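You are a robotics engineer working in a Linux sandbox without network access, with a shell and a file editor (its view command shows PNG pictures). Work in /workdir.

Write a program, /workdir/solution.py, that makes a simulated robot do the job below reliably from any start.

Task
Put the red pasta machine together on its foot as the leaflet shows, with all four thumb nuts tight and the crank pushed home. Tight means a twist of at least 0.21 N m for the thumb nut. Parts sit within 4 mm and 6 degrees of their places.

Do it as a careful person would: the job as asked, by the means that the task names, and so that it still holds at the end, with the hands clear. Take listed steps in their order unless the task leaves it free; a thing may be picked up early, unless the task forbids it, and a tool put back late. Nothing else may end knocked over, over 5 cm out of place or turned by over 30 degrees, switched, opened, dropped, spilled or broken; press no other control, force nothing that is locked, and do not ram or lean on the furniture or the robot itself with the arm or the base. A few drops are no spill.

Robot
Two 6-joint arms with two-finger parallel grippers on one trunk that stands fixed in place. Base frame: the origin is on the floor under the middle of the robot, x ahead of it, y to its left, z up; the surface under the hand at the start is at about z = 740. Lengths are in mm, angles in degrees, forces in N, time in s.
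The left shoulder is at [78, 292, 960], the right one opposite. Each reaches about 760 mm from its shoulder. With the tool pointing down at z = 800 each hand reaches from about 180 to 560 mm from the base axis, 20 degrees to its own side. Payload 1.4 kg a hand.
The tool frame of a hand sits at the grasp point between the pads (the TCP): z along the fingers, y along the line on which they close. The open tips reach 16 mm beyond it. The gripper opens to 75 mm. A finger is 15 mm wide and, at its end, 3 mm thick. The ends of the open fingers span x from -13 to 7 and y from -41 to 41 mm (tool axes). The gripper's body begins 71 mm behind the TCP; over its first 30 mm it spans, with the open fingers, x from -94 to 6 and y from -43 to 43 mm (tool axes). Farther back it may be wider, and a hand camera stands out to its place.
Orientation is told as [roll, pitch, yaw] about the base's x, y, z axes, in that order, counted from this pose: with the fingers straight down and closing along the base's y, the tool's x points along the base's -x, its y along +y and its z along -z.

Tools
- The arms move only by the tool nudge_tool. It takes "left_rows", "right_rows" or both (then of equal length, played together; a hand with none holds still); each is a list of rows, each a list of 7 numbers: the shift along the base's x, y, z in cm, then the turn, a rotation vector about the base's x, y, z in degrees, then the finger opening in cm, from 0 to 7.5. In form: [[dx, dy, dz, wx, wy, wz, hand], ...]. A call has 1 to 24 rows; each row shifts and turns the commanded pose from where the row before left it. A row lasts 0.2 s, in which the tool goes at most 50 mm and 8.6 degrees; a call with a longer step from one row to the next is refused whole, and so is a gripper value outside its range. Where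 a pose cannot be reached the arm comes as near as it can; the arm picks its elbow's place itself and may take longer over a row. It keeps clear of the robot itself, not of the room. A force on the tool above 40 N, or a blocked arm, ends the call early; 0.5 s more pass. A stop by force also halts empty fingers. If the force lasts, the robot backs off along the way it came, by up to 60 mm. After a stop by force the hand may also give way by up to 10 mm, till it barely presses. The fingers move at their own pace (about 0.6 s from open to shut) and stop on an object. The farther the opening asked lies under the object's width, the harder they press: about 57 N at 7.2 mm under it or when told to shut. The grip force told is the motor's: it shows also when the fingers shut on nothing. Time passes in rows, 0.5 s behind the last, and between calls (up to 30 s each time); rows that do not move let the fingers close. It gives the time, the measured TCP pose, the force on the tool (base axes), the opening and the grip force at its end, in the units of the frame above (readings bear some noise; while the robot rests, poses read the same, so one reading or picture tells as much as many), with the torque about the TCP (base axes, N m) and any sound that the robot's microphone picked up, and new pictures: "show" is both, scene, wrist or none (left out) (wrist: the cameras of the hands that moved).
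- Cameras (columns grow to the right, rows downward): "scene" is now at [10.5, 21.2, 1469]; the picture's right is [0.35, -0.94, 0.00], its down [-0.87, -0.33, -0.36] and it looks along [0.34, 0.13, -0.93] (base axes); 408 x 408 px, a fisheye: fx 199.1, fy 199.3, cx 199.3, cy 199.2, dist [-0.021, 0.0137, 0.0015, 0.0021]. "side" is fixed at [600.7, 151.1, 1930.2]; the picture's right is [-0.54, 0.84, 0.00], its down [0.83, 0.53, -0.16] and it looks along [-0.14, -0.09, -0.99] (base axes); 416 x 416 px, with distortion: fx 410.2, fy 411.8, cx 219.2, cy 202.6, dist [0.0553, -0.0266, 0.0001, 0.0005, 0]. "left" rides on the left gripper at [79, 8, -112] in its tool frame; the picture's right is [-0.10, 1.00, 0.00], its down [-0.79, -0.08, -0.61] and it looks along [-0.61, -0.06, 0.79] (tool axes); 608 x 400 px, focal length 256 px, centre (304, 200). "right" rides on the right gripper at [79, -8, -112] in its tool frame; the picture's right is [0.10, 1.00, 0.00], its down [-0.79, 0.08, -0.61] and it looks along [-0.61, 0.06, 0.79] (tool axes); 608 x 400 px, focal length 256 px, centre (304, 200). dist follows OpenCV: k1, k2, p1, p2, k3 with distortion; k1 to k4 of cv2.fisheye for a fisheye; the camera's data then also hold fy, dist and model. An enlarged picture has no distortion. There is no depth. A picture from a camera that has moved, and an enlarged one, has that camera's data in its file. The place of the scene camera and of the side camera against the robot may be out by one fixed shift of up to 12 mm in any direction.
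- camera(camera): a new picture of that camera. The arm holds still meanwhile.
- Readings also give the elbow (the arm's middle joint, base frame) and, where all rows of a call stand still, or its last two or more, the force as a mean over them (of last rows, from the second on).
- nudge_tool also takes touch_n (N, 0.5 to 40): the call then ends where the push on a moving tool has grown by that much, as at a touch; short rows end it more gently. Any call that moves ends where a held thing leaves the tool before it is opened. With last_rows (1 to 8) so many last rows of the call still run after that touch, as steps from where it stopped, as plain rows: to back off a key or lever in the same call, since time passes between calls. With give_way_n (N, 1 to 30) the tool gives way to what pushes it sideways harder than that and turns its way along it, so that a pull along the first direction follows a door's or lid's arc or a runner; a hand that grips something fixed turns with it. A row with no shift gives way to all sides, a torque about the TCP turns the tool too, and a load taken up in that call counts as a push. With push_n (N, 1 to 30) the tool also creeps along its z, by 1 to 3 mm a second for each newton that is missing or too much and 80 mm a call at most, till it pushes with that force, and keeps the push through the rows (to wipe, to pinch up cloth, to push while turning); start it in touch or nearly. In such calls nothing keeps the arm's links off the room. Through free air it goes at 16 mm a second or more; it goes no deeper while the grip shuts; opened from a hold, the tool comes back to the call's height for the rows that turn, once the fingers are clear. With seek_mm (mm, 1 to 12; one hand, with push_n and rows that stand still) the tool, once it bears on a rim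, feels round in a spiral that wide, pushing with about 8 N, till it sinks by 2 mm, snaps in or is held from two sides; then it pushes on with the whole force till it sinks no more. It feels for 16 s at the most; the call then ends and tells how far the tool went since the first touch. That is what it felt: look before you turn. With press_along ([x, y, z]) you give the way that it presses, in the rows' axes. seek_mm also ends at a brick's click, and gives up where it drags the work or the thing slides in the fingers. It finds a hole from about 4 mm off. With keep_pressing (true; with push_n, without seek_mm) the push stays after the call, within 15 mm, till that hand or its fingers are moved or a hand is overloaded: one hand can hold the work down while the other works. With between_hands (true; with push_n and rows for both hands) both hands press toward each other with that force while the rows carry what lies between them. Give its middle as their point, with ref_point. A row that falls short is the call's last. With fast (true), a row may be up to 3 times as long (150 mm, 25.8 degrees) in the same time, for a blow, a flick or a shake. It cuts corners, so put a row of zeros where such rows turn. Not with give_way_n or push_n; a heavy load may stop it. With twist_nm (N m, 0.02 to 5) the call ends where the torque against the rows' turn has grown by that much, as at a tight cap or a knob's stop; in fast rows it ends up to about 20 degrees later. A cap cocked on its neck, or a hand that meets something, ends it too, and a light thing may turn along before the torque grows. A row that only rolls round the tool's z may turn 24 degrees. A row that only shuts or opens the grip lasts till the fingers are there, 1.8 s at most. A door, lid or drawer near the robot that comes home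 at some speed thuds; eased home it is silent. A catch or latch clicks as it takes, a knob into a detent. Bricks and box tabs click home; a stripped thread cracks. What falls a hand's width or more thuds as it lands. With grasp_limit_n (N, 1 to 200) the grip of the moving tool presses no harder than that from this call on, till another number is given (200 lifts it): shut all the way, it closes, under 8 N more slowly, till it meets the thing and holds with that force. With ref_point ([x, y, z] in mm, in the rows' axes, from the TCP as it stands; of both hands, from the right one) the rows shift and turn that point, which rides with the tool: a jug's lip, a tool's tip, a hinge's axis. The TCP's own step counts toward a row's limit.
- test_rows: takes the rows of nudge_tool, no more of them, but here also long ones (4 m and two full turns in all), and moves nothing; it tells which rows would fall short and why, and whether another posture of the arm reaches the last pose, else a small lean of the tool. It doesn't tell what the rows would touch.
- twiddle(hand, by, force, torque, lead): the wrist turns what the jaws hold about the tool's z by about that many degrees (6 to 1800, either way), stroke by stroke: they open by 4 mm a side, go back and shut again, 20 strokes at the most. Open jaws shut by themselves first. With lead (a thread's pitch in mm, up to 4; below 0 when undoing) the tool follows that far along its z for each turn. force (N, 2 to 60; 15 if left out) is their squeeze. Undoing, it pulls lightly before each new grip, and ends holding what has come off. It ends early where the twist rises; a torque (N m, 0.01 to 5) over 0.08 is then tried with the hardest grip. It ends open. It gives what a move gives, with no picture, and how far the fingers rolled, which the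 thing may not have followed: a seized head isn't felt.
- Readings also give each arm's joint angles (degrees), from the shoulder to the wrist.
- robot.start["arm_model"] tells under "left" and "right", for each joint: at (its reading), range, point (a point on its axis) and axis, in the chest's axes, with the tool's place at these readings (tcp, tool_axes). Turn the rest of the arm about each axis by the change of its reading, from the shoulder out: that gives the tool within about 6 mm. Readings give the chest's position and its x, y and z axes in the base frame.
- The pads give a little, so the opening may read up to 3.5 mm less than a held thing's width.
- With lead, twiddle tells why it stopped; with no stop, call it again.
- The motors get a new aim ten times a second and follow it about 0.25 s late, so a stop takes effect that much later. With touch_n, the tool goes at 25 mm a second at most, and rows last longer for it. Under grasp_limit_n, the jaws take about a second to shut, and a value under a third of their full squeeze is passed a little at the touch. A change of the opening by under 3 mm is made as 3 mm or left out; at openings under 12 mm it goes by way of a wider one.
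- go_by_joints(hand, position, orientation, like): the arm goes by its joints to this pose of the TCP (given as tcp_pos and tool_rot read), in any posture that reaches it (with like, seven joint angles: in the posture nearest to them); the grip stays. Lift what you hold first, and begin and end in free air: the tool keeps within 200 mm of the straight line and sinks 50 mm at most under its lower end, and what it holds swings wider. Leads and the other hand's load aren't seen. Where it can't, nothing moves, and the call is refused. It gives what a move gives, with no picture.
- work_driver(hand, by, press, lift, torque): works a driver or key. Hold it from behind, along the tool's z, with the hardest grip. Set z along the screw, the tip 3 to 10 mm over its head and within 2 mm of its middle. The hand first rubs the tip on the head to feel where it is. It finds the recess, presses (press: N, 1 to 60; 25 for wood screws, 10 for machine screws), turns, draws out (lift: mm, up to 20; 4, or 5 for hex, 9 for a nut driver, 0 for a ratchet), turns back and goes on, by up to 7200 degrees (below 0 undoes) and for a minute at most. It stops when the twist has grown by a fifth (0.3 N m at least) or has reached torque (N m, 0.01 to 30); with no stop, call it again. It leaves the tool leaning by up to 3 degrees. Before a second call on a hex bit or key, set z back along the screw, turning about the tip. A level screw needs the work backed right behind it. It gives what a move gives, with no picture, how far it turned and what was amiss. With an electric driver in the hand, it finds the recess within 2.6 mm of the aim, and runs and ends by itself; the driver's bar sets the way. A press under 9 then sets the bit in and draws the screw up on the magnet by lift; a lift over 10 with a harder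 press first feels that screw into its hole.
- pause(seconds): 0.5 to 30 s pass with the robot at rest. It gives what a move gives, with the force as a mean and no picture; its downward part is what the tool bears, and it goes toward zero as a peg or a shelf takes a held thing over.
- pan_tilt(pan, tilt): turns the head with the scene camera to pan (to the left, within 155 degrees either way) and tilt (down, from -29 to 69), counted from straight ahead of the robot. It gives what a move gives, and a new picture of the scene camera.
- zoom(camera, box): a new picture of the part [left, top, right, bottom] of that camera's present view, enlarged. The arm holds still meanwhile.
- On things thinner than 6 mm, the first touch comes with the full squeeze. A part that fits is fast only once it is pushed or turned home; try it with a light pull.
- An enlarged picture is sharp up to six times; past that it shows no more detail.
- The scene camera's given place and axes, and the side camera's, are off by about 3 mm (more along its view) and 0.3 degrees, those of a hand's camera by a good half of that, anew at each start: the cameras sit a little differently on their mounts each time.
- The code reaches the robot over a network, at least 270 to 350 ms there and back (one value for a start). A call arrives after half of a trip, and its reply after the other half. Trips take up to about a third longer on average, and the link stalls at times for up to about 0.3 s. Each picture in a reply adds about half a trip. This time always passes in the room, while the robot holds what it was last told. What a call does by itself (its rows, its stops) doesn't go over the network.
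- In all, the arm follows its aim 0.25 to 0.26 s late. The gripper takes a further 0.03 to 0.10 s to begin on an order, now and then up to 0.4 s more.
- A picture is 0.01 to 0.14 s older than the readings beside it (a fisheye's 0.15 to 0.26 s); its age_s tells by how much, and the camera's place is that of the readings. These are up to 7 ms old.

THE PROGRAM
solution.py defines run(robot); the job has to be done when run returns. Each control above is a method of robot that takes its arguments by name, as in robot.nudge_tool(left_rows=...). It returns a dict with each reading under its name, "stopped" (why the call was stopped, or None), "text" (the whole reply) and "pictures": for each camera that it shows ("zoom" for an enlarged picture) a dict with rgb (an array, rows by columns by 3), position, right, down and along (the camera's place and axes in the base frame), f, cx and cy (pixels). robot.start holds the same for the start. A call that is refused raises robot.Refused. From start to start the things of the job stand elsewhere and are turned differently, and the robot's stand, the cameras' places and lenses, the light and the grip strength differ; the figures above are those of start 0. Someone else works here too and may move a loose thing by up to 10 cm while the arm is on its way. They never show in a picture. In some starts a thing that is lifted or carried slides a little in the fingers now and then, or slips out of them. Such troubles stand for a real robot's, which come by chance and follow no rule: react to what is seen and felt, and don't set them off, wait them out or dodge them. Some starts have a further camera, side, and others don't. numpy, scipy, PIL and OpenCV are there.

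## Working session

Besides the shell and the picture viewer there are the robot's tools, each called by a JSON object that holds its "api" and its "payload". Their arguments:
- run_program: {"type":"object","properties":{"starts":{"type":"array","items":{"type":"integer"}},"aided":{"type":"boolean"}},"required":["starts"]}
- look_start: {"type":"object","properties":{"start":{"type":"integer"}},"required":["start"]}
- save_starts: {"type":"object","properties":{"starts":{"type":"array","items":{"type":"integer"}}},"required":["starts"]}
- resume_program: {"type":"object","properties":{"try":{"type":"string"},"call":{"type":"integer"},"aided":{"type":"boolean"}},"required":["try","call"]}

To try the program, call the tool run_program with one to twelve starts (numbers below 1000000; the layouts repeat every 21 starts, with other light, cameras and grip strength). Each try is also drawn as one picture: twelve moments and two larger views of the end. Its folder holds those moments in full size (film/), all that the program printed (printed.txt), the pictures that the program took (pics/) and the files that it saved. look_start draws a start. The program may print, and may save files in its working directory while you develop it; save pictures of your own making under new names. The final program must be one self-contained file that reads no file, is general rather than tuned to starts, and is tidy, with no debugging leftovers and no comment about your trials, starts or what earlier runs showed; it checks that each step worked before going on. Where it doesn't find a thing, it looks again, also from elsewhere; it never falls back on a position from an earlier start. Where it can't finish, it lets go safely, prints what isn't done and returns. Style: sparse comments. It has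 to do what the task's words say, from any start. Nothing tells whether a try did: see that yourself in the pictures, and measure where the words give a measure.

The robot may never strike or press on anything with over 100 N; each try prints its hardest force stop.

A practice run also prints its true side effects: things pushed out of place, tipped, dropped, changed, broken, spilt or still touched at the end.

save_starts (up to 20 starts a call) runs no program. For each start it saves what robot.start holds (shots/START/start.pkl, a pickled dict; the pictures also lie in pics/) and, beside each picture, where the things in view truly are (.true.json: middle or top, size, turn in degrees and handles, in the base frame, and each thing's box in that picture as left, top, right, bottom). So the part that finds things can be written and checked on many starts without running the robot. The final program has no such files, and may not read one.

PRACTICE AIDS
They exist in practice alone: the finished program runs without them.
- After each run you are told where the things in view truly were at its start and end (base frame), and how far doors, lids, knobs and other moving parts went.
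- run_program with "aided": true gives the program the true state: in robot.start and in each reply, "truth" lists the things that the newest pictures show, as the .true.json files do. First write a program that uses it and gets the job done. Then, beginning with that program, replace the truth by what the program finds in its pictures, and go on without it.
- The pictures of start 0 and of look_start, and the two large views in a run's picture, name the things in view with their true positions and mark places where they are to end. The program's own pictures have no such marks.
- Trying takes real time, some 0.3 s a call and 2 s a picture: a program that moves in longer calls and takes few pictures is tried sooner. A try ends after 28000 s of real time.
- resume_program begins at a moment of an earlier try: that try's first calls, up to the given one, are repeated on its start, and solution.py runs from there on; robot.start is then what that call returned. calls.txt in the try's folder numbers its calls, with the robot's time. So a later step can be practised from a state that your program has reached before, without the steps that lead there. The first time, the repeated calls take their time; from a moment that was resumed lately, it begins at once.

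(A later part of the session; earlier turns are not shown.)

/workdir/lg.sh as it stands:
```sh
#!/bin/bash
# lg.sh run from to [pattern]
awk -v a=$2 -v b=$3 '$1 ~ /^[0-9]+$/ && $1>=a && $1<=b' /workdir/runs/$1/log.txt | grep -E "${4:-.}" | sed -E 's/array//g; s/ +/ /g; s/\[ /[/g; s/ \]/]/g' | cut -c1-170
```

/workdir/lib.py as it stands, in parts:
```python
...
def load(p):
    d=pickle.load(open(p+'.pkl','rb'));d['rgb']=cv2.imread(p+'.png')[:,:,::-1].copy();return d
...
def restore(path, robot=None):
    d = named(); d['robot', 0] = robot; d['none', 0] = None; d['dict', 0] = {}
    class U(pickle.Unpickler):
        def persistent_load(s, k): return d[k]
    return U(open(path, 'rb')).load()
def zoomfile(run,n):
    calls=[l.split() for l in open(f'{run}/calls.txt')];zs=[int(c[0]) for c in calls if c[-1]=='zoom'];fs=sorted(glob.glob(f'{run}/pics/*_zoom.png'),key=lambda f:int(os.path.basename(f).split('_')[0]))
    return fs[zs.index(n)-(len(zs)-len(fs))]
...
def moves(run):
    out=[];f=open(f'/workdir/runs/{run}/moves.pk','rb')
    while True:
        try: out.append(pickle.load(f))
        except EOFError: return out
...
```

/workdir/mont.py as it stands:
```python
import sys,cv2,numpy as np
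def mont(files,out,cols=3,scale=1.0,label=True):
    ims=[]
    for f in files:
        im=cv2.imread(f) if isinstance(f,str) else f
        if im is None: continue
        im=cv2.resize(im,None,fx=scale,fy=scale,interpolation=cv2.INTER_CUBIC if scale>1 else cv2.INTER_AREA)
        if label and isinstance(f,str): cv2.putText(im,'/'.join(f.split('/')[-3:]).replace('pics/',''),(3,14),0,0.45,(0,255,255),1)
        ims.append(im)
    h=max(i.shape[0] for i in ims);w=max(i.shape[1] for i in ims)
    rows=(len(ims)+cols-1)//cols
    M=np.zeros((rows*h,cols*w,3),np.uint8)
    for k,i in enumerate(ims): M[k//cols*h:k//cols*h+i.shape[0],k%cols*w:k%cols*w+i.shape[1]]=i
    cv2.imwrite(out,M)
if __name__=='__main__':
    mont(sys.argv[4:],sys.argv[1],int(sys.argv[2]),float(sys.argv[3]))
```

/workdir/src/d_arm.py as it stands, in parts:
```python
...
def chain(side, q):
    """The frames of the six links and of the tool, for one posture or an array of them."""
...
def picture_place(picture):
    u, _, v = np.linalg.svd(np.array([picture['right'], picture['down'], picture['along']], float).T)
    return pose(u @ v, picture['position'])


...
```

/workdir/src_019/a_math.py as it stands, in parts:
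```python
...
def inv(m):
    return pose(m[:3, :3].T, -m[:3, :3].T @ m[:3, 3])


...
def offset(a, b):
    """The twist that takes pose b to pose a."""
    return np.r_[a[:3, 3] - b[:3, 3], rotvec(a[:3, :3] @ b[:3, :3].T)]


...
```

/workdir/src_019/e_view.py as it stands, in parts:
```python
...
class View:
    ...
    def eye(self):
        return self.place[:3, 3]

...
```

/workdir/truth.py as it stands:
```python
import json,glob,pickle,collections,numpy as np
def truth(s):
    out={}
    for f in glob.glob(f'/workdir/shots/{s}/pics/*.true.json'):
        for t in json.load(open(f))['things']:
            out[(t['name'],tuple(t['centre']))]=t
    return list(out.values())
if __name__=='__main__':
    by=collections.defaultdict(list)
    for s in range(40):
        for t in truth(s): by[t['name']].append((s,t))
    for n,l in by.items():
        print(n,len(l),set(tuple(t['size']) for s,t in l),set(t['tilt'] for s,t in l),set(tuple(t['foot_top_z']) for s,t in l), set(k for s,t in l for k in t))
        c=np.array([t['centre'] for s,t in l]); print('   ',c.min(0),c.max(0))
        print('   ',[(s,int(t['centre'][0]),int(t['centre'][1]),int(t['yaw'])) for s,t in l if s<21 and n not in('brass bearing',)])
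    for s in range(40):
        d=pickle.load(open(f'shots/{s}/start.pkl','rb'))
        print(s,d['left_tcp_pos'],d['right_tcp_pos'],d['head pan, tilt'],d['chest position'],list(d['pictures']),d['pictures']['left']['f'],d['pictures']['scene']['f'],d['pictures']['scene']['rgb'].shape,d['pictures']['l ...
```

{"api": "run_program", "payload": {"starts": [0,16,18,19], "aided": true}}

```text
start 0: the program ran to its end; ended at 667 s after 357 calls; force stops 0; side effects: none; picture: runs/020_start0/film.png
truly, at the start (base frame, mm): dial side frame middle [530.0, 374.0, 771.0], turned 106.0 degrees; crank side frame middle [599.0, -124.0, 771.0], turned -90.0 degrees; dough chute middle [318.0, 35.0, 758.0], turned 91.0 degrees; scraper middle [477.0, -108.0, 755.0], turned 89.0 degrees; steel roller middle [350.0, -161.0, 760.0], turned -91.0 degrees; yoke middle [501.0, 477.0, 760.0], turned 2.0 degrees; scraper middle [628.0, -379.0, 747.0], turned -163.0 degrees; steel roller middle [403.0, -162.0, 760.0], turned -91.0 degrees; yoke middle [295.0, 255.0, 760.0], turned -1.0 degrees; brass bearing middle [573.0, 527.0, 755.0], turned -40.0 degrees; brass bearing middle [434.0, 491.0, 755.0], turned -103.0 degrees; brass bearing middle [325.0, 382.0, 755.0], turned 50.0 degrees; brass bearing middle [508.0, 282.0, 755.0], turned -43.0 degrees; hopper middle [387.0, 239.0, 758.0], turned -110.0 degrees; crank middle [406.0, -336.0, 750.0], turned -108.0 degrees; thumb nut middle [632.0, 75.0, 748.0], turned -105.0 degrees
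truly, at the end (base frame, mm): dial side frame middle [516.0, 193.0, 819.0], turned -90.0 degrees; crank side frame middle [515.0, 8.0, 819.0], turned -90.0 degrees; dough chute middle [318.0, 35.0, 758.0], turned 91.0 degrees; scraper middle [477.0, -108.0, 755.0], turned 89.0 degrees; steel roller middle [350.0, -161.0, 760.0], turned -91.0 degrees; yoke middle [516.0, 187.0, 870.0], turned -90.0 degrees; scraper middle [628.0, -379.0, 747.0], turned -163.0 degrees; steel roller middle [403.0, -162.0, 760.0], turned -91.0 degrees; yoke middle [515.0, 13.0, 870.0], turned 90.0 degrees; brass bearing middle [573.0, 527.0, 755.0], turned -40.0 degrees; brass bearing middle [434.0, 491.0, 755.0], turned -103.0 degrees; brass bearing middle [325.0, 382.0, 755.0], turned 50.0 degrees; brass bearing middle [508.0, 282.0, 755.0], turned -43.0 degrees; hopper middle [387.0, 239.0, 758.0], turned -110.0 degrees; crank middle [514.0, -30.0, 788.0], turned -90.0 degrees; thumb nut middle [632.0, 75.0, 748.0], turned -105.0 degrees
<run_path>.Lost: the nut is gone
left 14 calls 357 sim 666 real 1176

start 16: the program ran to its end; ended at 957 s after 489 calls; force stops 0; side effects: none; picture: runs/020_start16/film.png
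truly, at the start (base frame, mm): dial side frame middle [661.0, 52.0, 771.0], turned -58.0 degrees; crank side frame middle [750.0, -93.0, 771.0], turned 47.0 degrees; dough chute middle [396.0, 105.0, 758.0], turned -87.0 degrees; scraper middle [326.0, 113.0, 747.0], turned -75.0 degrees; steel roller middle [354.0, -170.0, 760.0], turned -87.0 degrees; yoke middle [568.0, 262.0, 760.0], turned -3.0 degrees; scraper middle [560.0, -378.0, 747.0], turned 40.0 degrees; steel roller middle [407.0, -168.0, 760.0], turned -87.0 degrees; yoke middle [532.0, 566.0, 760.0], turned -110.0 degrees; brass bearing middle [554.0, 374.0, 755.0], turned -82.0 degrees; brass bearing middle [534.0, 425.0, 755.0], turned 178.0 degrees; brass bearing middle [469.0, 445.0, 755.0], turned -164.0 degrees; brass bearing middle [430.0, 530.0, 755.0], turned 94.0 degrees; hopper middle [421.0, 285.0, 758.0], turned -17.0 degrees; crank middle [410.0, -392.0, 750.0], turned -79.0 degrees; thumb nut middle [616.0, -33.0, 748.0], turned 50.0 degrees
truly, at the end (base frame, mm): dial side frame middle [514.0, 144.0, 819.0], turned -90.0 degrees; crank side frame middle [514.0, -42.0, 819.0], turned -90.0 degrees; dough chute middle [371.0, 351.0, 758.0], turned 120.0 degrees; scraper middle [326.0, 113.0, 747.0], turned -75.0 degrees; steel roller middle [351.0, -171.0, 760.0], turned -86.0 degrees; yoke middle [515.0, -36.0, 870.0], turned 90.0 degrees; scraper middle [560.0, -378.0, 747.0], turned 40.0 degrees; steel roller middle [404.0, -168.0, 760.0], turned -86.0 degrees; yoke middle [514.0, 138.0, 870.0], turned -90.0 degrees; brass bearing middle [554.0, 374.0, 755.0], turned -82.0 degrees; brass bearing middle [534.0, 425.0, 755.0], turned 178.0 degrees; brass bearing middle [469.0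, 445.0, 755.0], turned -164.0 degrees; brass bearing middle [430.0, 530.0, 755.0], turned 94.0 degrees; hopper middle [514.0, 51.0, 892.0], turned -90.0 degrees; crank middle [514.0, -80.0, 787.0], turned -91.0 degrees; thumb nut middle [616.0, -33.0, 748.0], turned 50.0 degrees
left 13 calls 488 sim 950 real 1567

start 18: the program ran to its end; ended at 466 s after 198 calls; force stops 0; side effects: none; picture: runs/020_start18/film.png
truly, at the start (base frame, mm): dial side frame middle [568.0, 171.0, 771.0], turned -166.0 degrees; crank side frame middle [737.0, -163.0, 771.0], turned 92.0 degrees; dough chute middle [371.0, 50.0, 758.0], turned -107.0 degrees; scraper middle [736.0, 0.0, 747.0], turned -76.0 degrees; steel roller middle [341.0, -262.0, 760.0], turned -87.0 degrees; yoke middle [505.0, 164.0, 760.0], turned -8.0 degrees; scraper middle [513.0, -274.0, 754.0], turned -165.0 degrees; steel roller middle [393.0, -259.0, 760.0], turned -87.0 degrees; yoke middle [410.0, 446.0, 760.0], turned 157.0 degrees; brass bearing middle [489.0, 348.0, 755.0], turned -64.0 degrees; brass bearing middle [555.0, 494.0, 755.0], turned -111.0 degrees; brass bearing middle [318.0, 178.0, 755.0], turned 79.0 degrees; brass bearing middle [525.0, 262.0, 755.0], turned -148.0 degrees; hopper middle [411.0, 252.0, 758.0], turned -79.0 degrees; crank middle [438.0, -442.0, 750.0], turned -60.0 degrees; thumb nut middle [631.0, -152.0, 748.0], turned 24.0 degrees
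truly, at the end (base frame, mm): dial side frame middle [516.0, 93.0, 819.0], turned -90.0 degrees; crank side frame middle [515.0, -92.0, 819.0], turned -90.0 degrees; dough chute middle [371.0, 50.0, 758.0], turned -107.0 degrees; scraper middle [743.0, -4.0, 742.0], turned -76.0 degrees; steel roller middle [341.0, -262.0, 760.0], turned -87.0 degrees; yoke middle [505.0, 164.0, 760.0], turned -8.0 degrees; scraper middle [529.0, 1.0, 835.0], turned -90.0 degrees; steel roller middle [393.0, -259.0, 760.0], turned -87.0 degrees; yoke middle [410.0, 446.0, 760.0], turned 157.0 degrees; brass bearing middle [489.0, 348.0, 755.0], turned -64.0 degrees; brass bearing middle [555.0, 494.0, 755.0], turned -111.0 degrees; brass bearing middle [318.0, 178.0, 755.0], turned 79.0 degrees; brass bearing middle [525.0, 262.0, 755.0], turned -148.0 degrees; hopper middle [411.0, 252.0, 758.0], turned -79.0 degrees; crank middle [515.0, -130.0, 787.0], turned -90.0 degrees; thumb nut middle [631.0, -152.0, 748.0], turned 24.0 degrees
ValueError: cannot reshape array of size 0 into shape (0,2,newaxis)
left 15 calls 198 sim 466 real 860

start 19: the program ran to its end; ended at 954 s after 465 calls; force stops 0; side effects: pm nut0 is still touched; picture: runs/020_start19/film.png
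truly, at the start (base frame, mm): dial side frame middle [373.0, 163.0, 771.0], turned 99.0 degrees; crank side frame middle [577.0, -412.0, 771.0], turned 161.0 degrees; dough chute middle [356.0, 46.0, 758.0], turned -178.0 degrees; scraper middle [675.0, -238.0, 747.0], turned 24.0 degrees; steel roller middle [321.0, -322.0, 760.0], turned -88.0 degrees; yoke middle [544.0, 190.0, 760.0], turned -102.0 degrees; scraper middle [457.0, -318.0, 755.0], turned -88.0 degrees; steel roller middle [373.0, -320.0, 760.0], turned -88.0 degrees; yoke middle [513.0, 318.0, 760.0], turned -101.0 degrees; brass bearing middle [474.0, 92.0, 755.0], turned 86.0 degrees; brass bearing middle [563.0, 432.0, 755.0], turned -150.0 degrees; brass bearing middle [481.0, 256.0, 755.0], turned -137.0 degrees; brass bearing middle [463.0, 365.0, 755.0], turned 77.0 degrees; hopper middle [343.0, 305.0, 758.0], turned 85.0 degrees; crank middle [421.0, -533.0, 750.0], turned -86.0 degrees; thumb nut middle [342.0, -460.0, 748.0], turned -96.0 degrees
truly, at the end (base frame, mm): dial side frame middle [515.0, -7.0, 819.0], turned -90.0 degrees; crank side frame middle [516.0, -192.0, 819.0], turned -90.0 degrees; dough chute middle [356.0, 46.0, 758.0], turned -178.0 degrees; scraper middle [675.0, -238.0, 747.0], turned 24.0 degrees; steel roller middle [320.0, -322.0, 760.0], turned -88.0 degrees; yoke middle [544.0, 190.0, 760.0], turned -102.0 degrees; scraper middle [457.0, -318.0, 755.0], turned -88.0 degrees; steel roller middle [373.0, -320.0, 760.0], turned -88.0 degrees; yoke middle [514.0, -14.0, 870.0], turned -90.0 degrees; brass bearing middle [474.0, 92.0, 755.0], turned 86.0 degrees; brass bearing middle [563.0, 432.0, 755.0], turned -150.0 degrees; brass bearing middle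 [481.0, 256.0, 755.0], turned -137.0 degrees; brass bearing middle [463.0, 365.0, 755.0], turned 77.0 degrees; hopper middle [343.0, 305.0, 758.0], turned 85.0 degrees; crank middle [516.0, -230.0, 787.0], turned -90.0 degrees; thumb nut middle [469.0, -16.0, 904.0], turned 32.0 degrees
left 14 calls 464 sim 952 real 1634
```

```bash
cd /workdir; cp -r src src_020; for s in 0 16 18 19; do echo "--- $s"; grep -E "^ *[0-9]+ +[0-9]+ (==|TROUBLE|FINI|DONE|REFUSED)|File |Error" runs/020_start$s/log.txt | sed -E 's/array//g; s/ +/ /g; s/\[ /[/g; s/ pinch.*//' | cut -c1-150; done
```

```text
--- 0
 11 10 == drag nut left [637.67 72.76 748.5 ] [15 -45 0] cost 34.8
 20 43 TROUBLE the nut is gone
 30 50 == drag nut left [637.77 72.86 748.5 ] [15 -75 0] cost 30.4
 32 62 TROUBLE the nut is gone
 50 80 == dial frame left from [535.3 372.19 770.94] to [335.2 503. 740. ] cost 7.8 final 0 rough 0 gap 9 lean 9 9 slant [0. 0. 0.]
 64 112 == dial frame left from [328.56 499.84 771. ] to [519.34 184.38 788. ] cost 4.5 final 1 rough 0 gap 9 lean 18 18 slant [0. 0. 0.]
 106 201 == crank frame right from [604.9 -126.72 770.96] to [519.24 10.38 788. ] cost 6.1 final 1 rough 0 gap 9 lean 27 27 slant [0. 0. 0.]
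 139 271 == crank right from [411.09 -340.18 749.86] to [519.22 -12.62 818. ] cost 13.0 final 1 rough 0 gap 9 lean 27 29 slant [0. 0. 0.]
 204 389 == push right [-0.08 0.95 -0.3 ] [14.89 57.66 75.56 18.04 20.35 -43.19]
 228 432 TROUBLE the crank is not home
 228 432 == push right [0.23 0.89 -0.39] [20.02 41.71 111.98 -27.79 41.14 -60.92]
 238 450 TROUBLE missed the crank
 238 450 == push right [0.23 0.89 -0.39] [20.18 41.73 111.55 -27.31 41.39 -61.1 ]
 247 465 TROUBLE missed the crank
 247 465 == push right [0.23 0.89 -0.39] [20.22 41.72 111.51 -27.23 41.25 -61.18]
 259 484 TROUBLE missed the crank
 259 484 == push right [0.23 0.89 -0.39] [20.06 41.81 111.37 -27.1 40.94 -61.31]
 282 524 == yoke left from [505.86 475.26 760.45] to [519.34 184.38 850. ] cost 2.2 final 1 rough 0 gap 9 lean 18 18 slant [0. 0. 0.]
 305 569 == yoke left from [300.01 252.69 760.43] to [519.24 10.38 850. ] cost 3.1 final 1 rough 0 gap 9 lean 27 27 slant [0. 0. 0.]
 328 614 TROUBLE the yoke does not sit right
 328 614 == yoke left from [518.4 8.79 873.89] to [519.24 10.38 850. ] cost 3.0 final 1 rough 0 gap 9 lean 27 27 slant [0. 0. 0.]
 352 650 == nut right from [502.46 -385.78 748.49] to [562.24 10.35 882. ] cost 10.7 final 1 rough 0 gap 9 lean 36 36 slant [0. 0. 0.]
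 357 666 TROUBLE the nut is gone
 File "solution.py", line 2692, in run
 File "solution.py", line 2721, in short_job
 File "solution.py", line 2576, in work
 File "solution.py", line 2720, in <lambda>
 File "solution.py", line 2520, in step
 File "solution.py", line 2500, in mount
 File "solution.py", line 2484, in carry
 File "solution.py", line 2039, in pick
--- 16
 11 10 == drag nut right [619.48 -41.86 748.5 ] [0 -60 0] cost 19.0
 20 42 TROUBLE the nut is gone
 30 49 == drag nut right [619.41 -41.77 748.5 ] [0 -60 0] cost 19.3
 32 61 TROUBLE the nut is gone
 57 94 == dial frame left from [664.96 43.38 770.95] to [385.2 428. 740. ] cost 20.8 final 0 rough 1 gap 3 lean 45 45 slant [0. 0. 0.]
 74 132 == dial frame left from [386.14 426.24 771. ] to [518.21 128.58 788. ] cost 4.5 final 1 rough 0 gap 9 lean 18 18 slant [0. 0. 0.]
 98 180 == crank frame right from [753.95 -101.82 770.95] to [299. -325. 740.] cost 23.1 final 0 rough 1 gap 9 lean 49 36 slant [-29. -0. 20.]
 115 224 == crank frame left from [306.73 4.61 771. ] to [517.5 -45.42 788. ] cost 6.9 final 1 rough 0 gap 9 lean 36 36 slant [0. 0. 0.]
 124 243 TROUBLE stopped in row 6 (left hand): the held thing left the tool; the commanded pose is now the measured one
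 137 256 == crank frame left from [311.73 4.73 770.91] to [517.5 -45.42 788. ] cost 6.8 final 1 rough 0 gap 9 lean 36 36 slant [0. 0. 0.]
 162 317 == crank right from [413.33 -402.1 749.86] to [517.4 -68.42 818. ] cost 10.2 final 1 rough 0 gap 9 lean 9 13 slant [0. 0. 0.]
 185 368 == push right [-0.11 0.89 -0.44] [6.46 64.47 73.46 42.48 25.16 100.57]
 210 412 == yoke left from [571.96 253.85 760.46] to [517.5 -45.42 850. ] cost 5.9 final 1 rough 0 gap 9 lean 27 27 slant [0. 0. 0.]
 245 480 == yoke left from [537.12 559.16 760.44] to [355. 400. 740.] cost 8.0 final 0 rough 1 gap 9 lean 18 9 slant [-15. 0. -0.]
 261 517 == yoke left from [353.58 400.2 760.5 ] to [518.21 128.58 850. ] cost 2.2 final 1 rough 0 gap 9 lean 18 18 slant [0. 0. 0.]
 282 552 == hopper left from [424.91 277.49 757.87] to [517.85 41.58 873.8 ] cost 3.2 final 1 rough 0 gap 9 lean 18 18 slant [0. 0. 0.]
 304 592 == chute left from [399.92 97.01 757.98] to [430. 275. 740.] cost 47.4 final 0 rough 1 gap 9 lean 36 36 slant [-15. 0. -20.]
 319 629 == chute left from [435.36 272.21 757.75] to [380. 400. 740.] cost 27.9 final 0 rough 0 gap 9 lean 0 0 slant [0. 0. 0.]
 335 660 == chute left from [378.4 399.59 757.75] to [305. 450. 740.] cost 27.9 final 0 rough 0 gap 9 lean 0 0 slant [0. 0. 0.]
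 352 698 == chute left from [304.31 449.65 757.75] to [380. 300. 740.] cost 27.9 final 0 rough 0 gap 9 lean 0 0 slant [0. 0. 0.]
 367 723 == chute left from [379.79 299.43 757.75] to [355. 325. 740.] cost 27.9 final 0 rough 0 gap 9 lean 0 0 slant [0. 0. 0.]
 381 750 == chute left from [404.41 299.73 757.75] to [355. 425. 740.] cost 27.9 final 0 rough 0 gap 9 lean 0 0 slant [0. 0. 0.]
 396 780 == chute left from [353.99 275.17 757.75] to [380. 275. 740.] cost 27.9 final 0 rough 0 gap 9 lean 0 0 slant [0. 0. 0.]
 411 807 == chute left from [378.7 275.7 757.75] to [355. 300. 740.] cost 27.9 final 0 rough 0 gap 9 lean 0 0 slant [0. 0. 0.]
 427 835 == chute left from [352.39 300.62 757.75] to [380. 375. 740.] cost 27.9 final 0 rough 0 gap 9 lean 0 0 slant [0. 0. 0.]
 442 866 == chute left from [378.2 374.48 757.75] to [355. 350. 740.] cost 27.9 final 0 rough 0 gap 9 lean 0 0 slant [0. 0. 0.]
 459 899 == chute left from [352.35 348.74 757.75] to [330. 400. 740.] cost 27.9 final 0 rough 0 gap 9 lean 0 0 slant [0. 0. 0.]
 473 925 == chute left from [328.56 399.34 757.75] to [380. 350. 740.] cost 27.9 final 0 rough 0 gap 9 lean 0 0 slant [0. 0. 0.]
 488 950 == chute left from [377.6 348.89 757.75] to [355. 375. 740.] cost 27.9 final 0 rough 0 gap 9 lean 0 0 slant [0. 0. 0.]
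 488 950 DONE
--- 18
 11 10 == drag scraper right [733.45 1.22 747.49] [-30 0 0] cost 76.3
 20 48 TROUBLE out of reach
 20 48 == dial frame left from [565.67 172.49 770.93] to [511.19 87.96 788. ] cost 4.7 final 1 rough 0 gap 9 lean 18 18 slant [0. 0. 0.]
 55 132 == crank frame right from [733.88 -161.82 770.96] to [310.2 -72. 740. ] cost 13.6 final 0 rough 0 gap 9 lean 45 45 slant [0. 0. 0.]
 72 173 == crank frame right from [303.82 -74.85 771. ] to [510.33 -86.04 788. ] cost 4.7 final 1 rough 0 gap 9 lean 18 18 slant [0. 0. 0.]
 107 246 == crank right from [434.35 -441.03 749.87] to [510.22 -109.04 818. ] cost 9.9 final 1 rough 0 gap 9 lean 10 10 slant [0. 0. 0.]
 129 293 == push right [0.12 0.89 -0.44] [0.93 56.24 91.7 14.62 27.6 91.16]
 154 347 == scraper right from [509.21 -273.43 753.28] to [524.26 0.89 828. ] cost 5.7 final 1 rough 0 gap 9 lean 31 36 slant [0. 0. 0.]
 181 400 == drag scraper right [747.66 9.89 747.49] [-15 0 0] cost 97.7
 184 425 TROUBLE the scraper is gone
 196 440 == drag scraper right [738.94 -4.3 747.49] [-15 0 0] cost 77.1
 198 466 TROUBLE the scraper is not as it seemed
 198 466 TROUBLE Traceback (most recent call last):
 File "solution.py", line 2576, in work
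 File "solution.py", line 2720, in <lambda>
 File "solution.py", line 2520, in step
 File "solution.py", line 2494, in mount
 File "solution.py", line 2494, in <genexpr>
 File "solution.py", line 1559, in plan
 File "solution.py", line 1254, in slanted
ValueError: cannot reshape of size 0 into shape (0,2,newaxis)
 198 466 TROUBLE Traceback (most recent call last):
 File "solution.py", line 2576, in work
 File "solution.py", line 2720, in <lambda>
 File "solution.py", line 2520, in step
 File "solution.py", line 2494, in mount
 File "solution.py", line 2494, in <genexpr>
 File "solution.py", line 1559, in plan
 File "solution.py", line 1254, in slanted
ValueError: cannot reshape of size 0 into shape (0,2,newaxis)
 198 466 TROUBLE Traceback (most recent call last):
 File "solution.py", line 2576, in work
 File "solution.py", line 2720, in <lambda>
 File "solution.py", line 2520, in step
 File "solution.py", line 2494, in mount
 File "solution.py", line 2494, in <genexpr>
 File "solution.py", line 1559, in plan
 File "solution.py", line 1254, in slanted
ValueError: cannot reshape of size 0 into shape (0,2,newaxis)
 198 466 TROUBLE Traceback (most recent call last):
 File "solution.py", line 2576, in work
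 File "solution.py", line 2720, in <lambda>
 File "solution.py", line 2520, in step
 File "solution.py", line 2494, in mount
 File "solution.py", line 2494, in <genexpr>
 File "solution.py", line 1559, in plan
 File "solution.py", line 1254, in slanted
ValueError: cannot reshape of size 0 into shape (0,2,newaxis)
 198 466 TROUBLE Traceback (most recent call last):
 File "solution.py", line 2576, in work
 File "solution.py", line 2720, in <lambda>
 File "solution.py", line 2520, in step
 File "solution.py", line 2494, in mount
 File "solution.py", line 2494, in <genexpr>
 File "solution.py", line 1559, in plan
 File "solution.py", line 1254, in slanted
ValueError: cannot reshape of size 0 into shape (0,2,newaxis)
 File "solution.py", line 2692, in run
 File "solution.py", line 2721, in short_job
 File "solution.py", line 2576, in work
 File "solution.py", line 2720, in <lambda>
 File "solution.py", line 2520, in step
 File "solution.py", line 2494, in mount
 File "solution.py", line 2494, in <genexpr>
 File "solution.py", line 1559, in plan
 File "solution.py", line 1254, in slanted
ValueError: cannot reshape of size 0 into shape (0,2,newaxis)
--- 19
 11 11 == dial frame left from [368.47 156.53 770.9 ] to [310.2 -103. 740. ] cost 8.5 final 0 rough 0 gap 9 lean 0 0 slant [0. 0. 0.]
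 32 64 == dial frame right from [305.57 -97.02 771. ] to [508.87 -19.68 788. ] cost 5.3 final 1 rough 0 gap 9 lean 27 27 slant [0. 0. 0.]
 67 139 == crank frame right from [571.89 -418.74 770.88] to [299. -100. 740.] cost 12.5 final 0 rough 0 gap 9 lean 18 18 slant [0. 0. 0.]
 71 149 TROUBLE out of reach
 71 149 == crank frame right from [574.67 -425.37 771.18] to [310.2 -97. 740. ] cost 15.0 final 0 rough 1 gap 9 lean 45 45 slant [0. 0. 0.]
 84 174 TROUBLE stopped in row 5 (right hand): the held thing left the tool; the commanded pose is now the measured one
 99 191 == crank frame right from [528.94 -397.15 756.89] to [436. 150. 751.] cost 23.0 final 0 rough 0 gap 9 lean 36 36 slant [0. 0. 0.]
 114 237 == crank frame right from [405.16 154.55 757. ] to [330. -69. 740.] cost 17.1 final 0 rough 1 gap 9 lean 45 45 slant [0. 0. 0.]
 128 268 == crank frame right from [328.86 -73.28 771. ] to [508.28 -193.67 788. ] cost 3.2 final 1 rough 0 gap 9 lean 18 18 slant [0. 0. 0.]
 158 331 == crank right from [415.08 -540.61 749.86] to [508.2 -216.67 818. ] cost 9.9 final 1 rough 0 gap 9 lean 10 10 slant [0. 0. 0.]
 182 379 == push right [0.08 0.95 -0.3 ] [-12.67 73.65 62.15 65.3 18.33 45.49]
 211 437 == yoke left from [508.57 311.91 760.45] to [508.87 -19.68 850. ] cost 5.4 final 1 rough 0 gap 9 lean 36 36 slant [0. 0. 0.]
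 235 483 == drag nut right [773.84 -346.86 748.5 ] [-120 0 0] cost 21.4
 247 512 == nut right from [543.42 -523.03 748.49] to [551.87 -19.82 882. ] cost 9.9 final 1 rough 0 gap 9 lean 36 36 slant [0. 0. 0.]
 314 612 == screw right lean 45 range 108
 385 838 == nut right from [336.71 -466.42 748.49] to [465.87 -19.53 882. ] cost 4.9 final 1 rough 0 gap 9 lean 27 27 slant [0. 0. 0.]
 464 952 DONE
```

View /workdir/runs/020_start16/film.png

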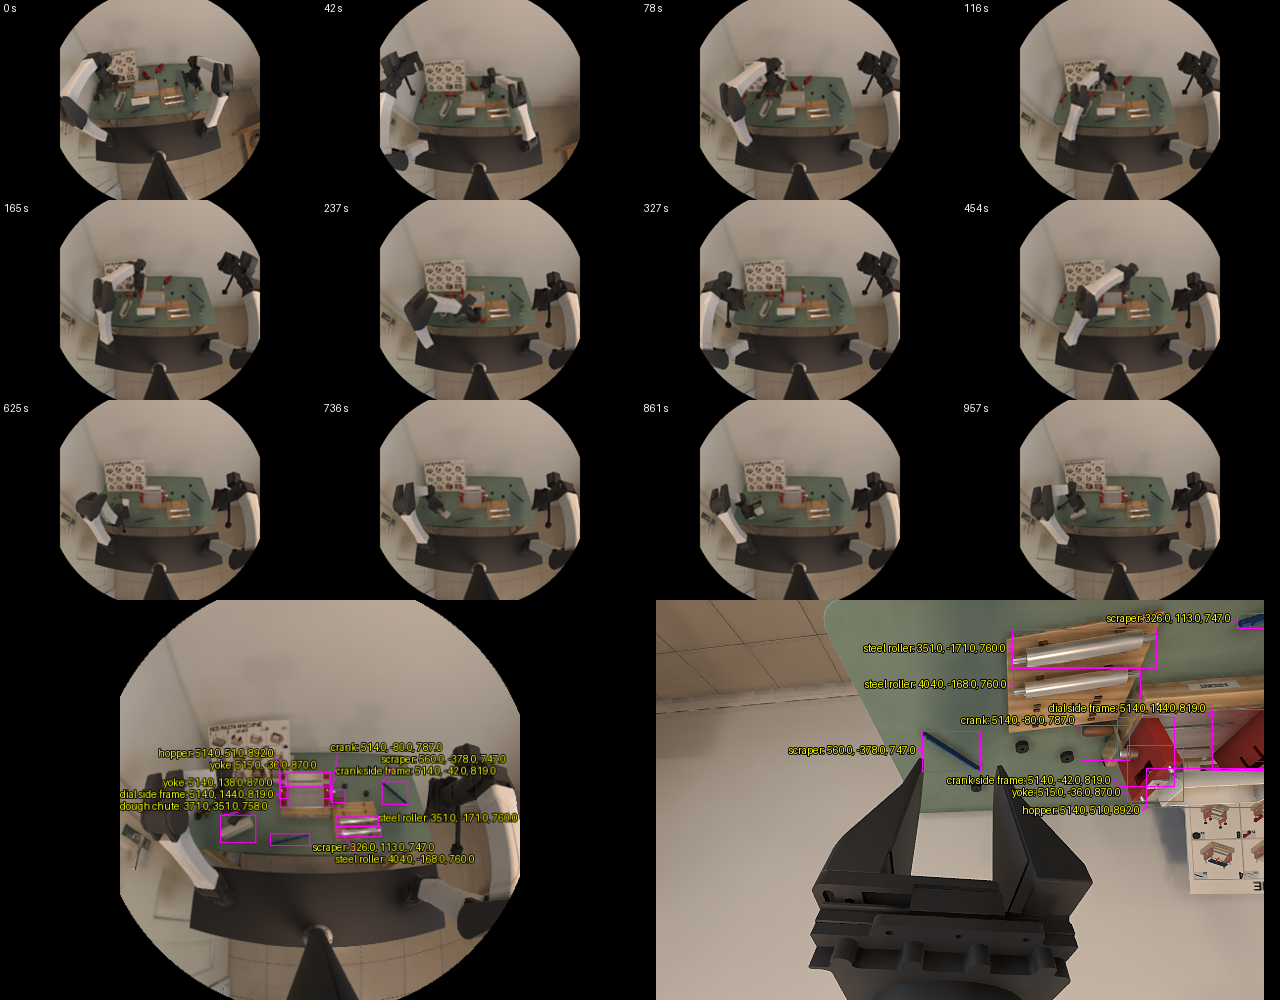

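```bash
cd /workdir && ./lg.sh 020_start19 235 250 | cut -c1-140; echo; ./lg.sh 020_start19 260 316 'dipped|nut at|first stroke|aim|load' | awk '/aim/{l=$0;next} {if(l)print l; l=""; print}' | grep -v load | cut -c1-120;  ./lg.sh 020_start19 316 470 'height|light|tighten|==|dipped|nut at|first stroke|TROUBLE' | cut -c1-120
```

```text
 235 483 glance [-0.3 -1.45 1.15 0.07 0.39 0.16] q 0.80 n 2366
 235 483 fix [0.62 -0.18 1.76 0.25 -0.37 -0.03] q 0.81 n 1240
 235 483 CHECKPOINT 15
 235 483 == drag nut right [773.84 -346.86 748.5] [-120 0 0] cost 21.4
 236 486 reset moved [-0.05 0. -0.09 -0.09 -0.05 -0.17]
 237 490 travel left 16 rows; miss [0.12 -0.18 0.02 0.43 0.21 0.11] [-2.14 -0.21 0.03] bias [-0.05 -0.56 -0.15 0.33 -0.09 0.1]
 238 496 travel right 19 rows; miss [0.04 0.01 0.3 0.37 0.08 -0.29] [-2.12 0.65 -3.99] bias [0.05 -0.22 -0.22 -0.17 0.04 0.15]
 239 496 spot [(([5.69, -1.87, 2.53, -1.29, -0.52, 5.79]), 'agree 0.56 q 0.87 shown 0.68')]
 241 500 pulse [-1.04 0. 0. 0. -4.21 0.] got [-1.1 0. -0.02 -0. -3.83 -0.06]
 242 501 pulse [0. 0. 0. 0. -0.59 0.] got [0.04 -0.08 0.17 -0.07 -0.6 0.]
 242 501 above [-0.53 -0.09 0.12 2.37 -0.91 2.64] lean 56 [-7.86 81.3 47.15 -6.98 82.48 103.72]
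 244 509 dragged [-127.78 8.44 -13.18 0.33 2.54 1.86] of [-120 0 0] [0.2 0.3 -0.7]
 247 512 others [(261, 2, np.True_, ([0.03, -0.16, 0.99])), (247, -3, np.True_, ([0.02, -0.13, 0.99])), (211, -8, np.False_, ([0.01, 1. , 0.
 247 512 spot [(([40.99, -10.28, 3.47, -8.22, -2.11, -14.23]), 'agree 0.68 q 0.56 shown 1.00')]
 247 512 CHECKPOINT 15
 247 512 == nut right from [543.42 -523.03 748.49] to [551.87 -19.82 882.] cost 9.9 final 1 rough 0 gap 9 lean 36 36 slant [0. 0. 0.] pinch 
 248 519 travel right 18 rows; miss [-0. -0.03 0.37 0.29 0.08 -0.19] [-3.2 0.92 -2.3] bias [0.05 -0.42 -0.04 -0.14 0.02 0.17]
 249 519 spot [(([-0.25, -4.33, 1.78, -1.06, -0.44, -6.19]), 'agree 0.81 q 0.86 shown 1.00')]

 262 542 aim [0.75 0.56 4.61 1.3 0.17 0.67] miss 0.8
 265 545 aim [0.68 0.18 5.12 1.47 -0.07 1.46] miss 0.6
 266 545 aim [-0.13 -0.58 4.75 1.38 0.06 1.25] miss 1.3
 267 548 dipped to [-1.6 -0.75 9.02 1.12 0.6 -0.06] [-2.1 -0.3 0.7]
 268 549 dipped to [-1.33 -0.25 9.03 1.14 0.55 -0.06] [1.1 -0.2 2.2]
 269 549 nut at [-2.14 -1.55 9.76 1.21 0.57 0.1]
 273 555 aim [1.25 0.85 5.46 1.75 -1.21 1.11] miss 1.5
 277 560 aim [0.73 0.11 5.21 1.96 -0.62 -0.6] miss 0.7
 280 564 aim [0.14 0.85 5.67 2.3 -0.5 -0.23] miss 1.4
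 281 566 dipped to [0.38 1.07 9.01 1.94 0.2 0.04] [-5.2 -2. -2.3]
 282 568 dipped to [1.76 0.15 9.32 1.97 0.11 -0.11] [0.7 -0.3 3.]
 283 568 nut at [0.14 0.54 9.27 2.11 0.39 0.6]
 287 574 aim [1.29 1.61 6.96 1.84 -0.83 1.68] miss 2.0
 291 579 aim [-2.05 -1.43 5.99 1.37 -0.4 3.5] miss 3.9
 294 583 aim [1.11 0.23 7.49 1.56 -1.6 4.12] miss 0.9
 295 584 dipped to [-2.08 0. 9.58 1.24 -0.69 0.12] [2. 0.6 1.8]
 296 586 dipped to [-1.75 -0.41 9.27 1.24 -0.66 0.05] [0.9 -0.3 1.5]
 297 586 nut at [-2.49 -1.13 9.62 0.9 -0.74 0.44]
 301 592 aim [0.51 0.28 3.37 2.38 -0.32 -3.8] miss 1.0
 304 596 aim [0.41 0.32 3.33 2.5 -0.29 -3.28] miss 1.0
 307 600 aim [0.01 0.81 3.56 2.91 0.14 -3.94] miss 1.6
 309 603 dipped to [0.79 0.88 12.31 2.81 -0.01 -0.02] [-2.4 -1.4 -1.5]
 310 605 dipped to [0.79 -0.45 6.05 2.37 0.4 0.05] [-1.2 -1.6 1.9]
 311 605 nut at [-0.68 -0.64 6.48 1.16 0.1 0.81]
 311 605 first stroke 72
 321 625 height 5.95 spare 2.6
 322 632 height 5.65 spare 2.6
 323 638 height 5.35 spare 2.6
 327 648 height 4.99 spare 2.6
 328 654 height 4.69 spare 2.6
 329 659 height 4.39 spare 2.6
 332 668 height 4.04 spare 2.6
 333 674 height 3.74 spare 2.6
 334 680 height 3.44 spare 2.6
 338 690 height 3.03 spare 2.6
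 339 696 height 2.73 spare 2.6
 340 702 height 2.43 spare 2.6
 344 712 height 2.01 spare 2.6
 345 718 height 1.71 spare 2.6
 346 724 height 1.41 spare 2.6
 349 732 height 1.02 spare 2.6
 350 738 height 0.72 spare 2.6
 351 744 light None 25.3 [-0.18 0.13 0.07] -106.4572897782977
 352 747 height 0.42 spare 2.3
 353 752 light None 25.3 [-0.12 0.05 0.08] -107.28850678503998
 355 755 height -0.03 spare 2.0
 356 760 light None 25.9 [0.01 -0.02 0.05] -106.16397900857235
 357 763 height -0.03 spare 1.7
 358 768 light None 25.9 [-0.02 0.03 0.06] -106.52708156800372
 359 771 height -0.03 spare 1.4
 360 776 light None 25.6 [-0.09 0.03 0.1] -107.03296597041744
 362 779 height -0.16 spare 1.1
 363 784 light None 27.2 [-0.08 0.07 0.07] -106.2483838749047
 364 787 height -0.16 spare 0.8
 365 792 light None 27.2 [-0.13 0.09 0.1] -106.39318939729142
 366 795 height -0.16 spare 0.5
 367 800 light None 26.9 [-0.06 0.12 0.14] -107.17325382175198
 371 807 height -0.29 spare 0.2
 372 813 light None 25.6 [0.02 -0.08 0.12] -107.69605642725652
 375 818 height -0.61 spare -0.1
 377 825 tighten True turned [-4.81 1.67 1.46 -1.59 -2.67 -26.43] [-0.04 -0.25 -0.06] [-2.1 -1. -0.7]
 381 831 height -0.90 spare -0.1
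 383 834 tighten True turned [-0.37 -0.62 -0.23 0.32 0.78 -2.08] [0.04 -0.06 -0.34] [-6.2 -0.2 0.5]
 385 838 == nut right from [336.71 -466.42 748.49] to [465.87 -19.53 882.] cost 4.9 final 1 rough 0 gap 9 lean 27 27 sla
 413 886 dipped to [-1.87 -1.19 9.58 1.31 -0.46 0.05] [3.4 1. 4.5]
 414 888 dipped to [-2.36 -0.42 9.59 1.34 -0.52 0.14] [4.6 2. 4.6]
 415 888 nut at [-2.62 -2.27 9.56 0.75 -0.36 -0.53]
 427 905 dipped to [-0.58 -0.46 9.57 1.66 -0.75 -0.03] [0.4 0. 0.1]
 428 906 dipped to [-0.58 -0.27 9.35 1.66 -0.74 -0.01] [0.2 0.4 1.7]
 429 906 nut at [-1.6 -1.54 9.55 1.38 -0.52 0.04]
 441 923 dipped to [0.64 -1.66 9.44 1.49 -0.97 0.04] [1.3 -0.2 2.8]
 442 925 dipped to [0.44 -1.3 9.26 1.49 -0.95 0.07] [-0.9 -0.7 1.2]
 443 925 nut at [-0.44 -1.86 9.48 1.29 -0.79 -0.16]
 446 929 dipped to [0.55 -0.37 9.3 1.68 -1.08 -0.07] [1.4 0. 1.3]
 447 931 dipped to [1.32 -1.29 8.9 1.7 -1.05 -0.19] [-0.7 0.8 1.4]
 448 931 nut at [-0.27 -1.99 9.56 1.4 -0.77 -0.46]
 459 946 dipped to [1.81 -0.82 9.22 1.78 -0.21 -0.01] [3.6 3. 2.8]
 460 948 dipped to [1.83 -0.93 8.82 1.78 -0.19 -0.01] [1.7 2.3 3.6]
 461 948 nut at [0.9 -2.02 9.39 1.49 -0.09 -0.69]
```

```bash
cd /workdir && ls runs/020_start19/n | grep -E '^0(269|283|297|311|415|429|443|461)_.*jpg' | tr '\n' ' '; python mont.py v/a.png 3 0.7 runs/020_start19/n/0{269,283,311,429,443,461}_load.jpg; ./lg.sh 020_start19 415 429 | cut -c1-130
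```

```text
0269_anchor.jpg 0269_load.jpg 0283_anchor.jpg 0283_load.jpg 0297_anchor.jpg 0297_load.jpg 0311_anchor.jpg 0311_load.jpg 0415_anchor.jpg 0415_load.jpg 0429_anchor.jpg 0429_load.jpg 0443_anchor.jpg 0443_load.jpg 0461_anchor.jpg 0461_load.jpg  415 888 anchor [0.18 2.08 -0.63 0.32 -0.06 0.51] q 0.82 n 1141
 415 888 load [0.32 0.52 -0.11 -0.14 -0.11 -0.23] q 0.80 n 713
 415 888 nut at [-2.62 -2.27 9.56 0.75 -0.36 -0.53]
 418 892 anchor [-0.47 -0.77 0.81 -0.54 0.06 -0.21] q 0.77 n 1162
 418 892 load [-0.24 -0.03 -0.12 0.12 0.03 0.18] q 0.81 n 639
 418 892 aim [-8.18 -5.7 11.38 1.78 -1. -0.16] miss 13.9
 419 894 pulse [0. 1.01 0. -2.39 -0.15 0.] got [-0.07 1.11 -0.08 -2.8 -0.11 0.14]
 419 894 aim [2.03 0.33 4.12 2.75 -2.39 -0.31] miss 2.5
 420 896 pulse [0. 0. 0. 0. 0. 1.94] got [0.03 0.01 -0.03 -0.02 0.01 1.98]
 420 896 aim [0.35 0.2 4.04 2.53 -1.52 -2.04] miss 1.0
 421 896 anchor [0.41 -0.16 0.38 0.06 -0.09 -0.03] q 0.80 n 1181
 421 896 load [0.26 0.33 0.12 -0.52 0.07 0.43] q 0.79 n 684
 421 896 aim [-0.93 -0.57 3.81 1.82 -1.18 -1.48] miss 2.0
 422 898 pulse [0. 0. 0. 0. 0. -1.51] got [-0.03 0.14 -0.23 -0.22 -0.01 -1.51]
 422 898 aim [1.97 0.62 3.98 2.15 -2.13 -0.16] miss 2.3
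 423 899 pulse [0. 0. 0. 0. 0. 1.93] got [-0.02 -0. 0.03 0.01 -0.02 2.06]
 423 899 aim [0.09 0.07 3.79 1.92 -1.14 -1.99] miss 0.8
 424 899 anchor [-0.28 -0.3 -0.46 -0.02 0.15 0.02] q 0.79 n 1189
 424 899 load [-0.03 -0.03 0. 0.1 -0.1 0.32] q 0.80 n 679
 424 899 aim [-1.26 -0.8 3.87 1.85 -1.18 -1.57] miss 2.5
 425 902 pulse [0. 0. 0. 0. -0.12 -2.08] got [-0.01 0.14 -0.28 -0.21 -0.14 -2.33]
 425 902 aim [2.15 1.14 4.37 2.4 -2.47 0.49] miss 2.8
 426 903 pulse [0. 0. 0. 0. 0.16 2.48] got [0.01 -0.05 0.08 0.02 0.2 2.6]
 426 903 aim [-0.13 -0.07 4.08 1.92 -1.32 -1.82] miss 1.0
 427 905 dipped to [-0.58 -0.46 9.57 1.66 -0.75 -0.03] [0.4 0. 0.1]
 428 906 dipped to [-0.58 -0.27 9.35 1.66 -0.74 -0.01] [0.2 0.4 1.7]
 429 906 anchor [0.17 0.22 -0.33 0.12 0.01 0.21] q 0.82 n 1123
 429 906 load [0.12 -0.22 0.13 -0.02 0.04 0.15] q 0.78 n 723
 429 906 nut at [-1.6 -1.54 9.55 1.38 -0.52 0.04]
```

View /workdir/v/a.png

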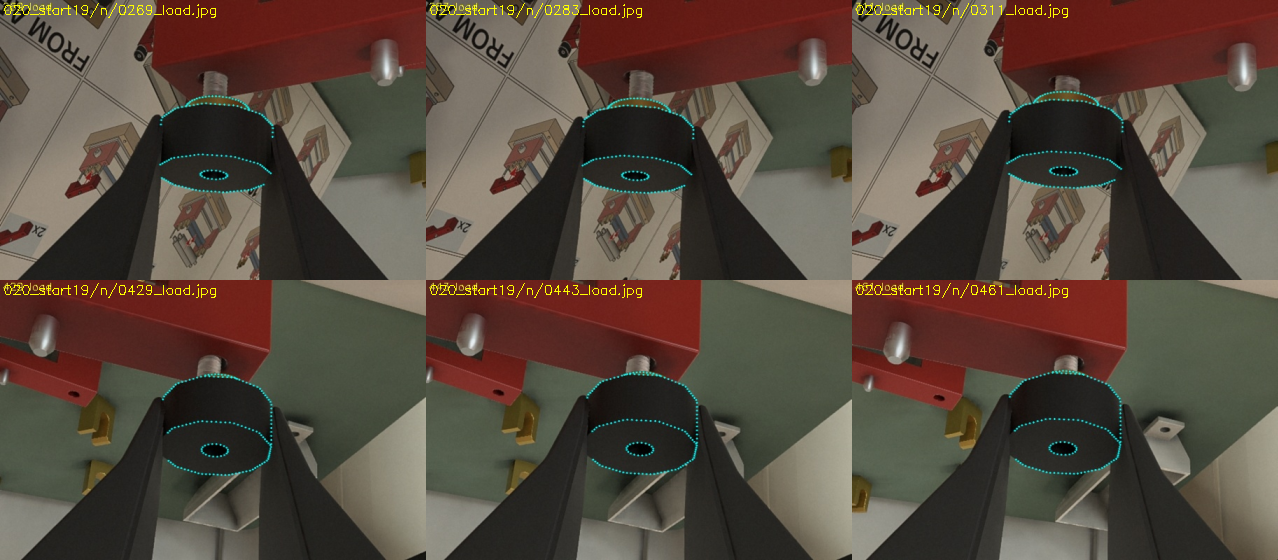

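```bash
cd /workdir && ls runs/020_start19/pics | head -5; cat runs/020_start19/pics/$(ls runs/020_start19/pics | grep zoom.json | sed -n 30p); sed -n 415,420p runs/020_start19/calls.txt; cat > t.py <<'EOF'
from lib import *
import json
for run in ('020_start19','020_start0','020_start16'):
    mv={m['n']:m for m in moves(run)};job=restore(sorted(glob.glob(f'runs/{run}/ck_*.pk'))[0])
    R={1:[],-1:[]}
    for f in sorted(glob.glob(f'runs/{run}/n/*_load.pk')+glob.glob(f'runs/{run}/n/*_spot.pk')+glob.glob(f'runs/{run}/n/*_nut.pk')):
        n=int(os.path.basename(f)[:4])
        if n-1 not in mv: continue
        j=json.load(open(zoomfile(f'runs/{run}',n).replace('.png','.json')));m=mv[n-1];arm=job.arms[0 if m['side']==1 else 1]
        R[m['side']].append(offset(inv(chain(m['side'],m['q'])[6])@picture_place(j)@inv(arm.mount),np.eye(4)))
    for s in R:
        if R[s]: r=np.array(R[s]);print(run,s,len(r),'med',np.median(r,0),'mad',1.48*np.median(np.abs(r-np.median(r,0)),0),'max',np.abs(r-np.median(r,0)).max(0))
EOF
python t.py
```

```text
000_left.json
000_left.png
000_right.json
000_right.png
000_scene.json
{"position": [424.7, -382.7, 845.6], "right": [0.1972, 0.9723, -0.1248], "down": [0.1414, 0.0978, 0.9851], "along": [0.9701, -0.212, -0.1181], "f": 563.1, "cx": 306.2, "cy": 364.4, "age_s": 0.026}415 888.3 s zoom
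416 890.2 s nudge_tool
417 891.8 s nudge_tool
418 892.1 s zoom
419 894.0 s nudge_tool
420 895.6 s nudge_tool
020_start19 1 10 med [ 0.8  -0.01 -0.37 -0.   -0.03 -0.07] mad [0.26 0.22 0.18 0.01 0.02 0.04] max [0.43 0.56 0.34 0.13 0.13 0.07]
020_start19 -1 88 med [ 0.57  0.92 -0.39 -0.13  0.02 -0.07] mad [0.39 0.75 0.26 0.05 0.06 0.04] max [2.54 0.94 2.03 0.18 0.2  0.28]
020_start0 1 32 med [ 0.47  0.11 -0.49 -0.01 -0.01 -0.03] mad [0.21 0.22 0.32 0.05 0.04 0.03] max [0.61 0.69 0.63 0.09 0.14 0.05]
020_start0 -1 25 med [ 1.58  0.41 -0.19 -0.02  0.04 -0.01] mad [0.31 0.33 0.14 0.03 0.05 0.03] max [1.64 0.61 0.47 0.09 0.16 0.07]
020_start16 1 90 med [ 0.19 -0.1  -0.34 -0.01  0.    0.03] mad [0.36 0.33 0.21 0.03 0.03 0.03] max [1.13 1.69 0.64 0.17 0.08 0.1 ]
020_start16 -1 12 med [-0.67  0.55 -0.29  0.02  0.05  0.02] mad [0.75 0.34 0.27 0.05 0.05 0.03] max [1.97 1.23 0.61 0.28 0.11 0.08]
```

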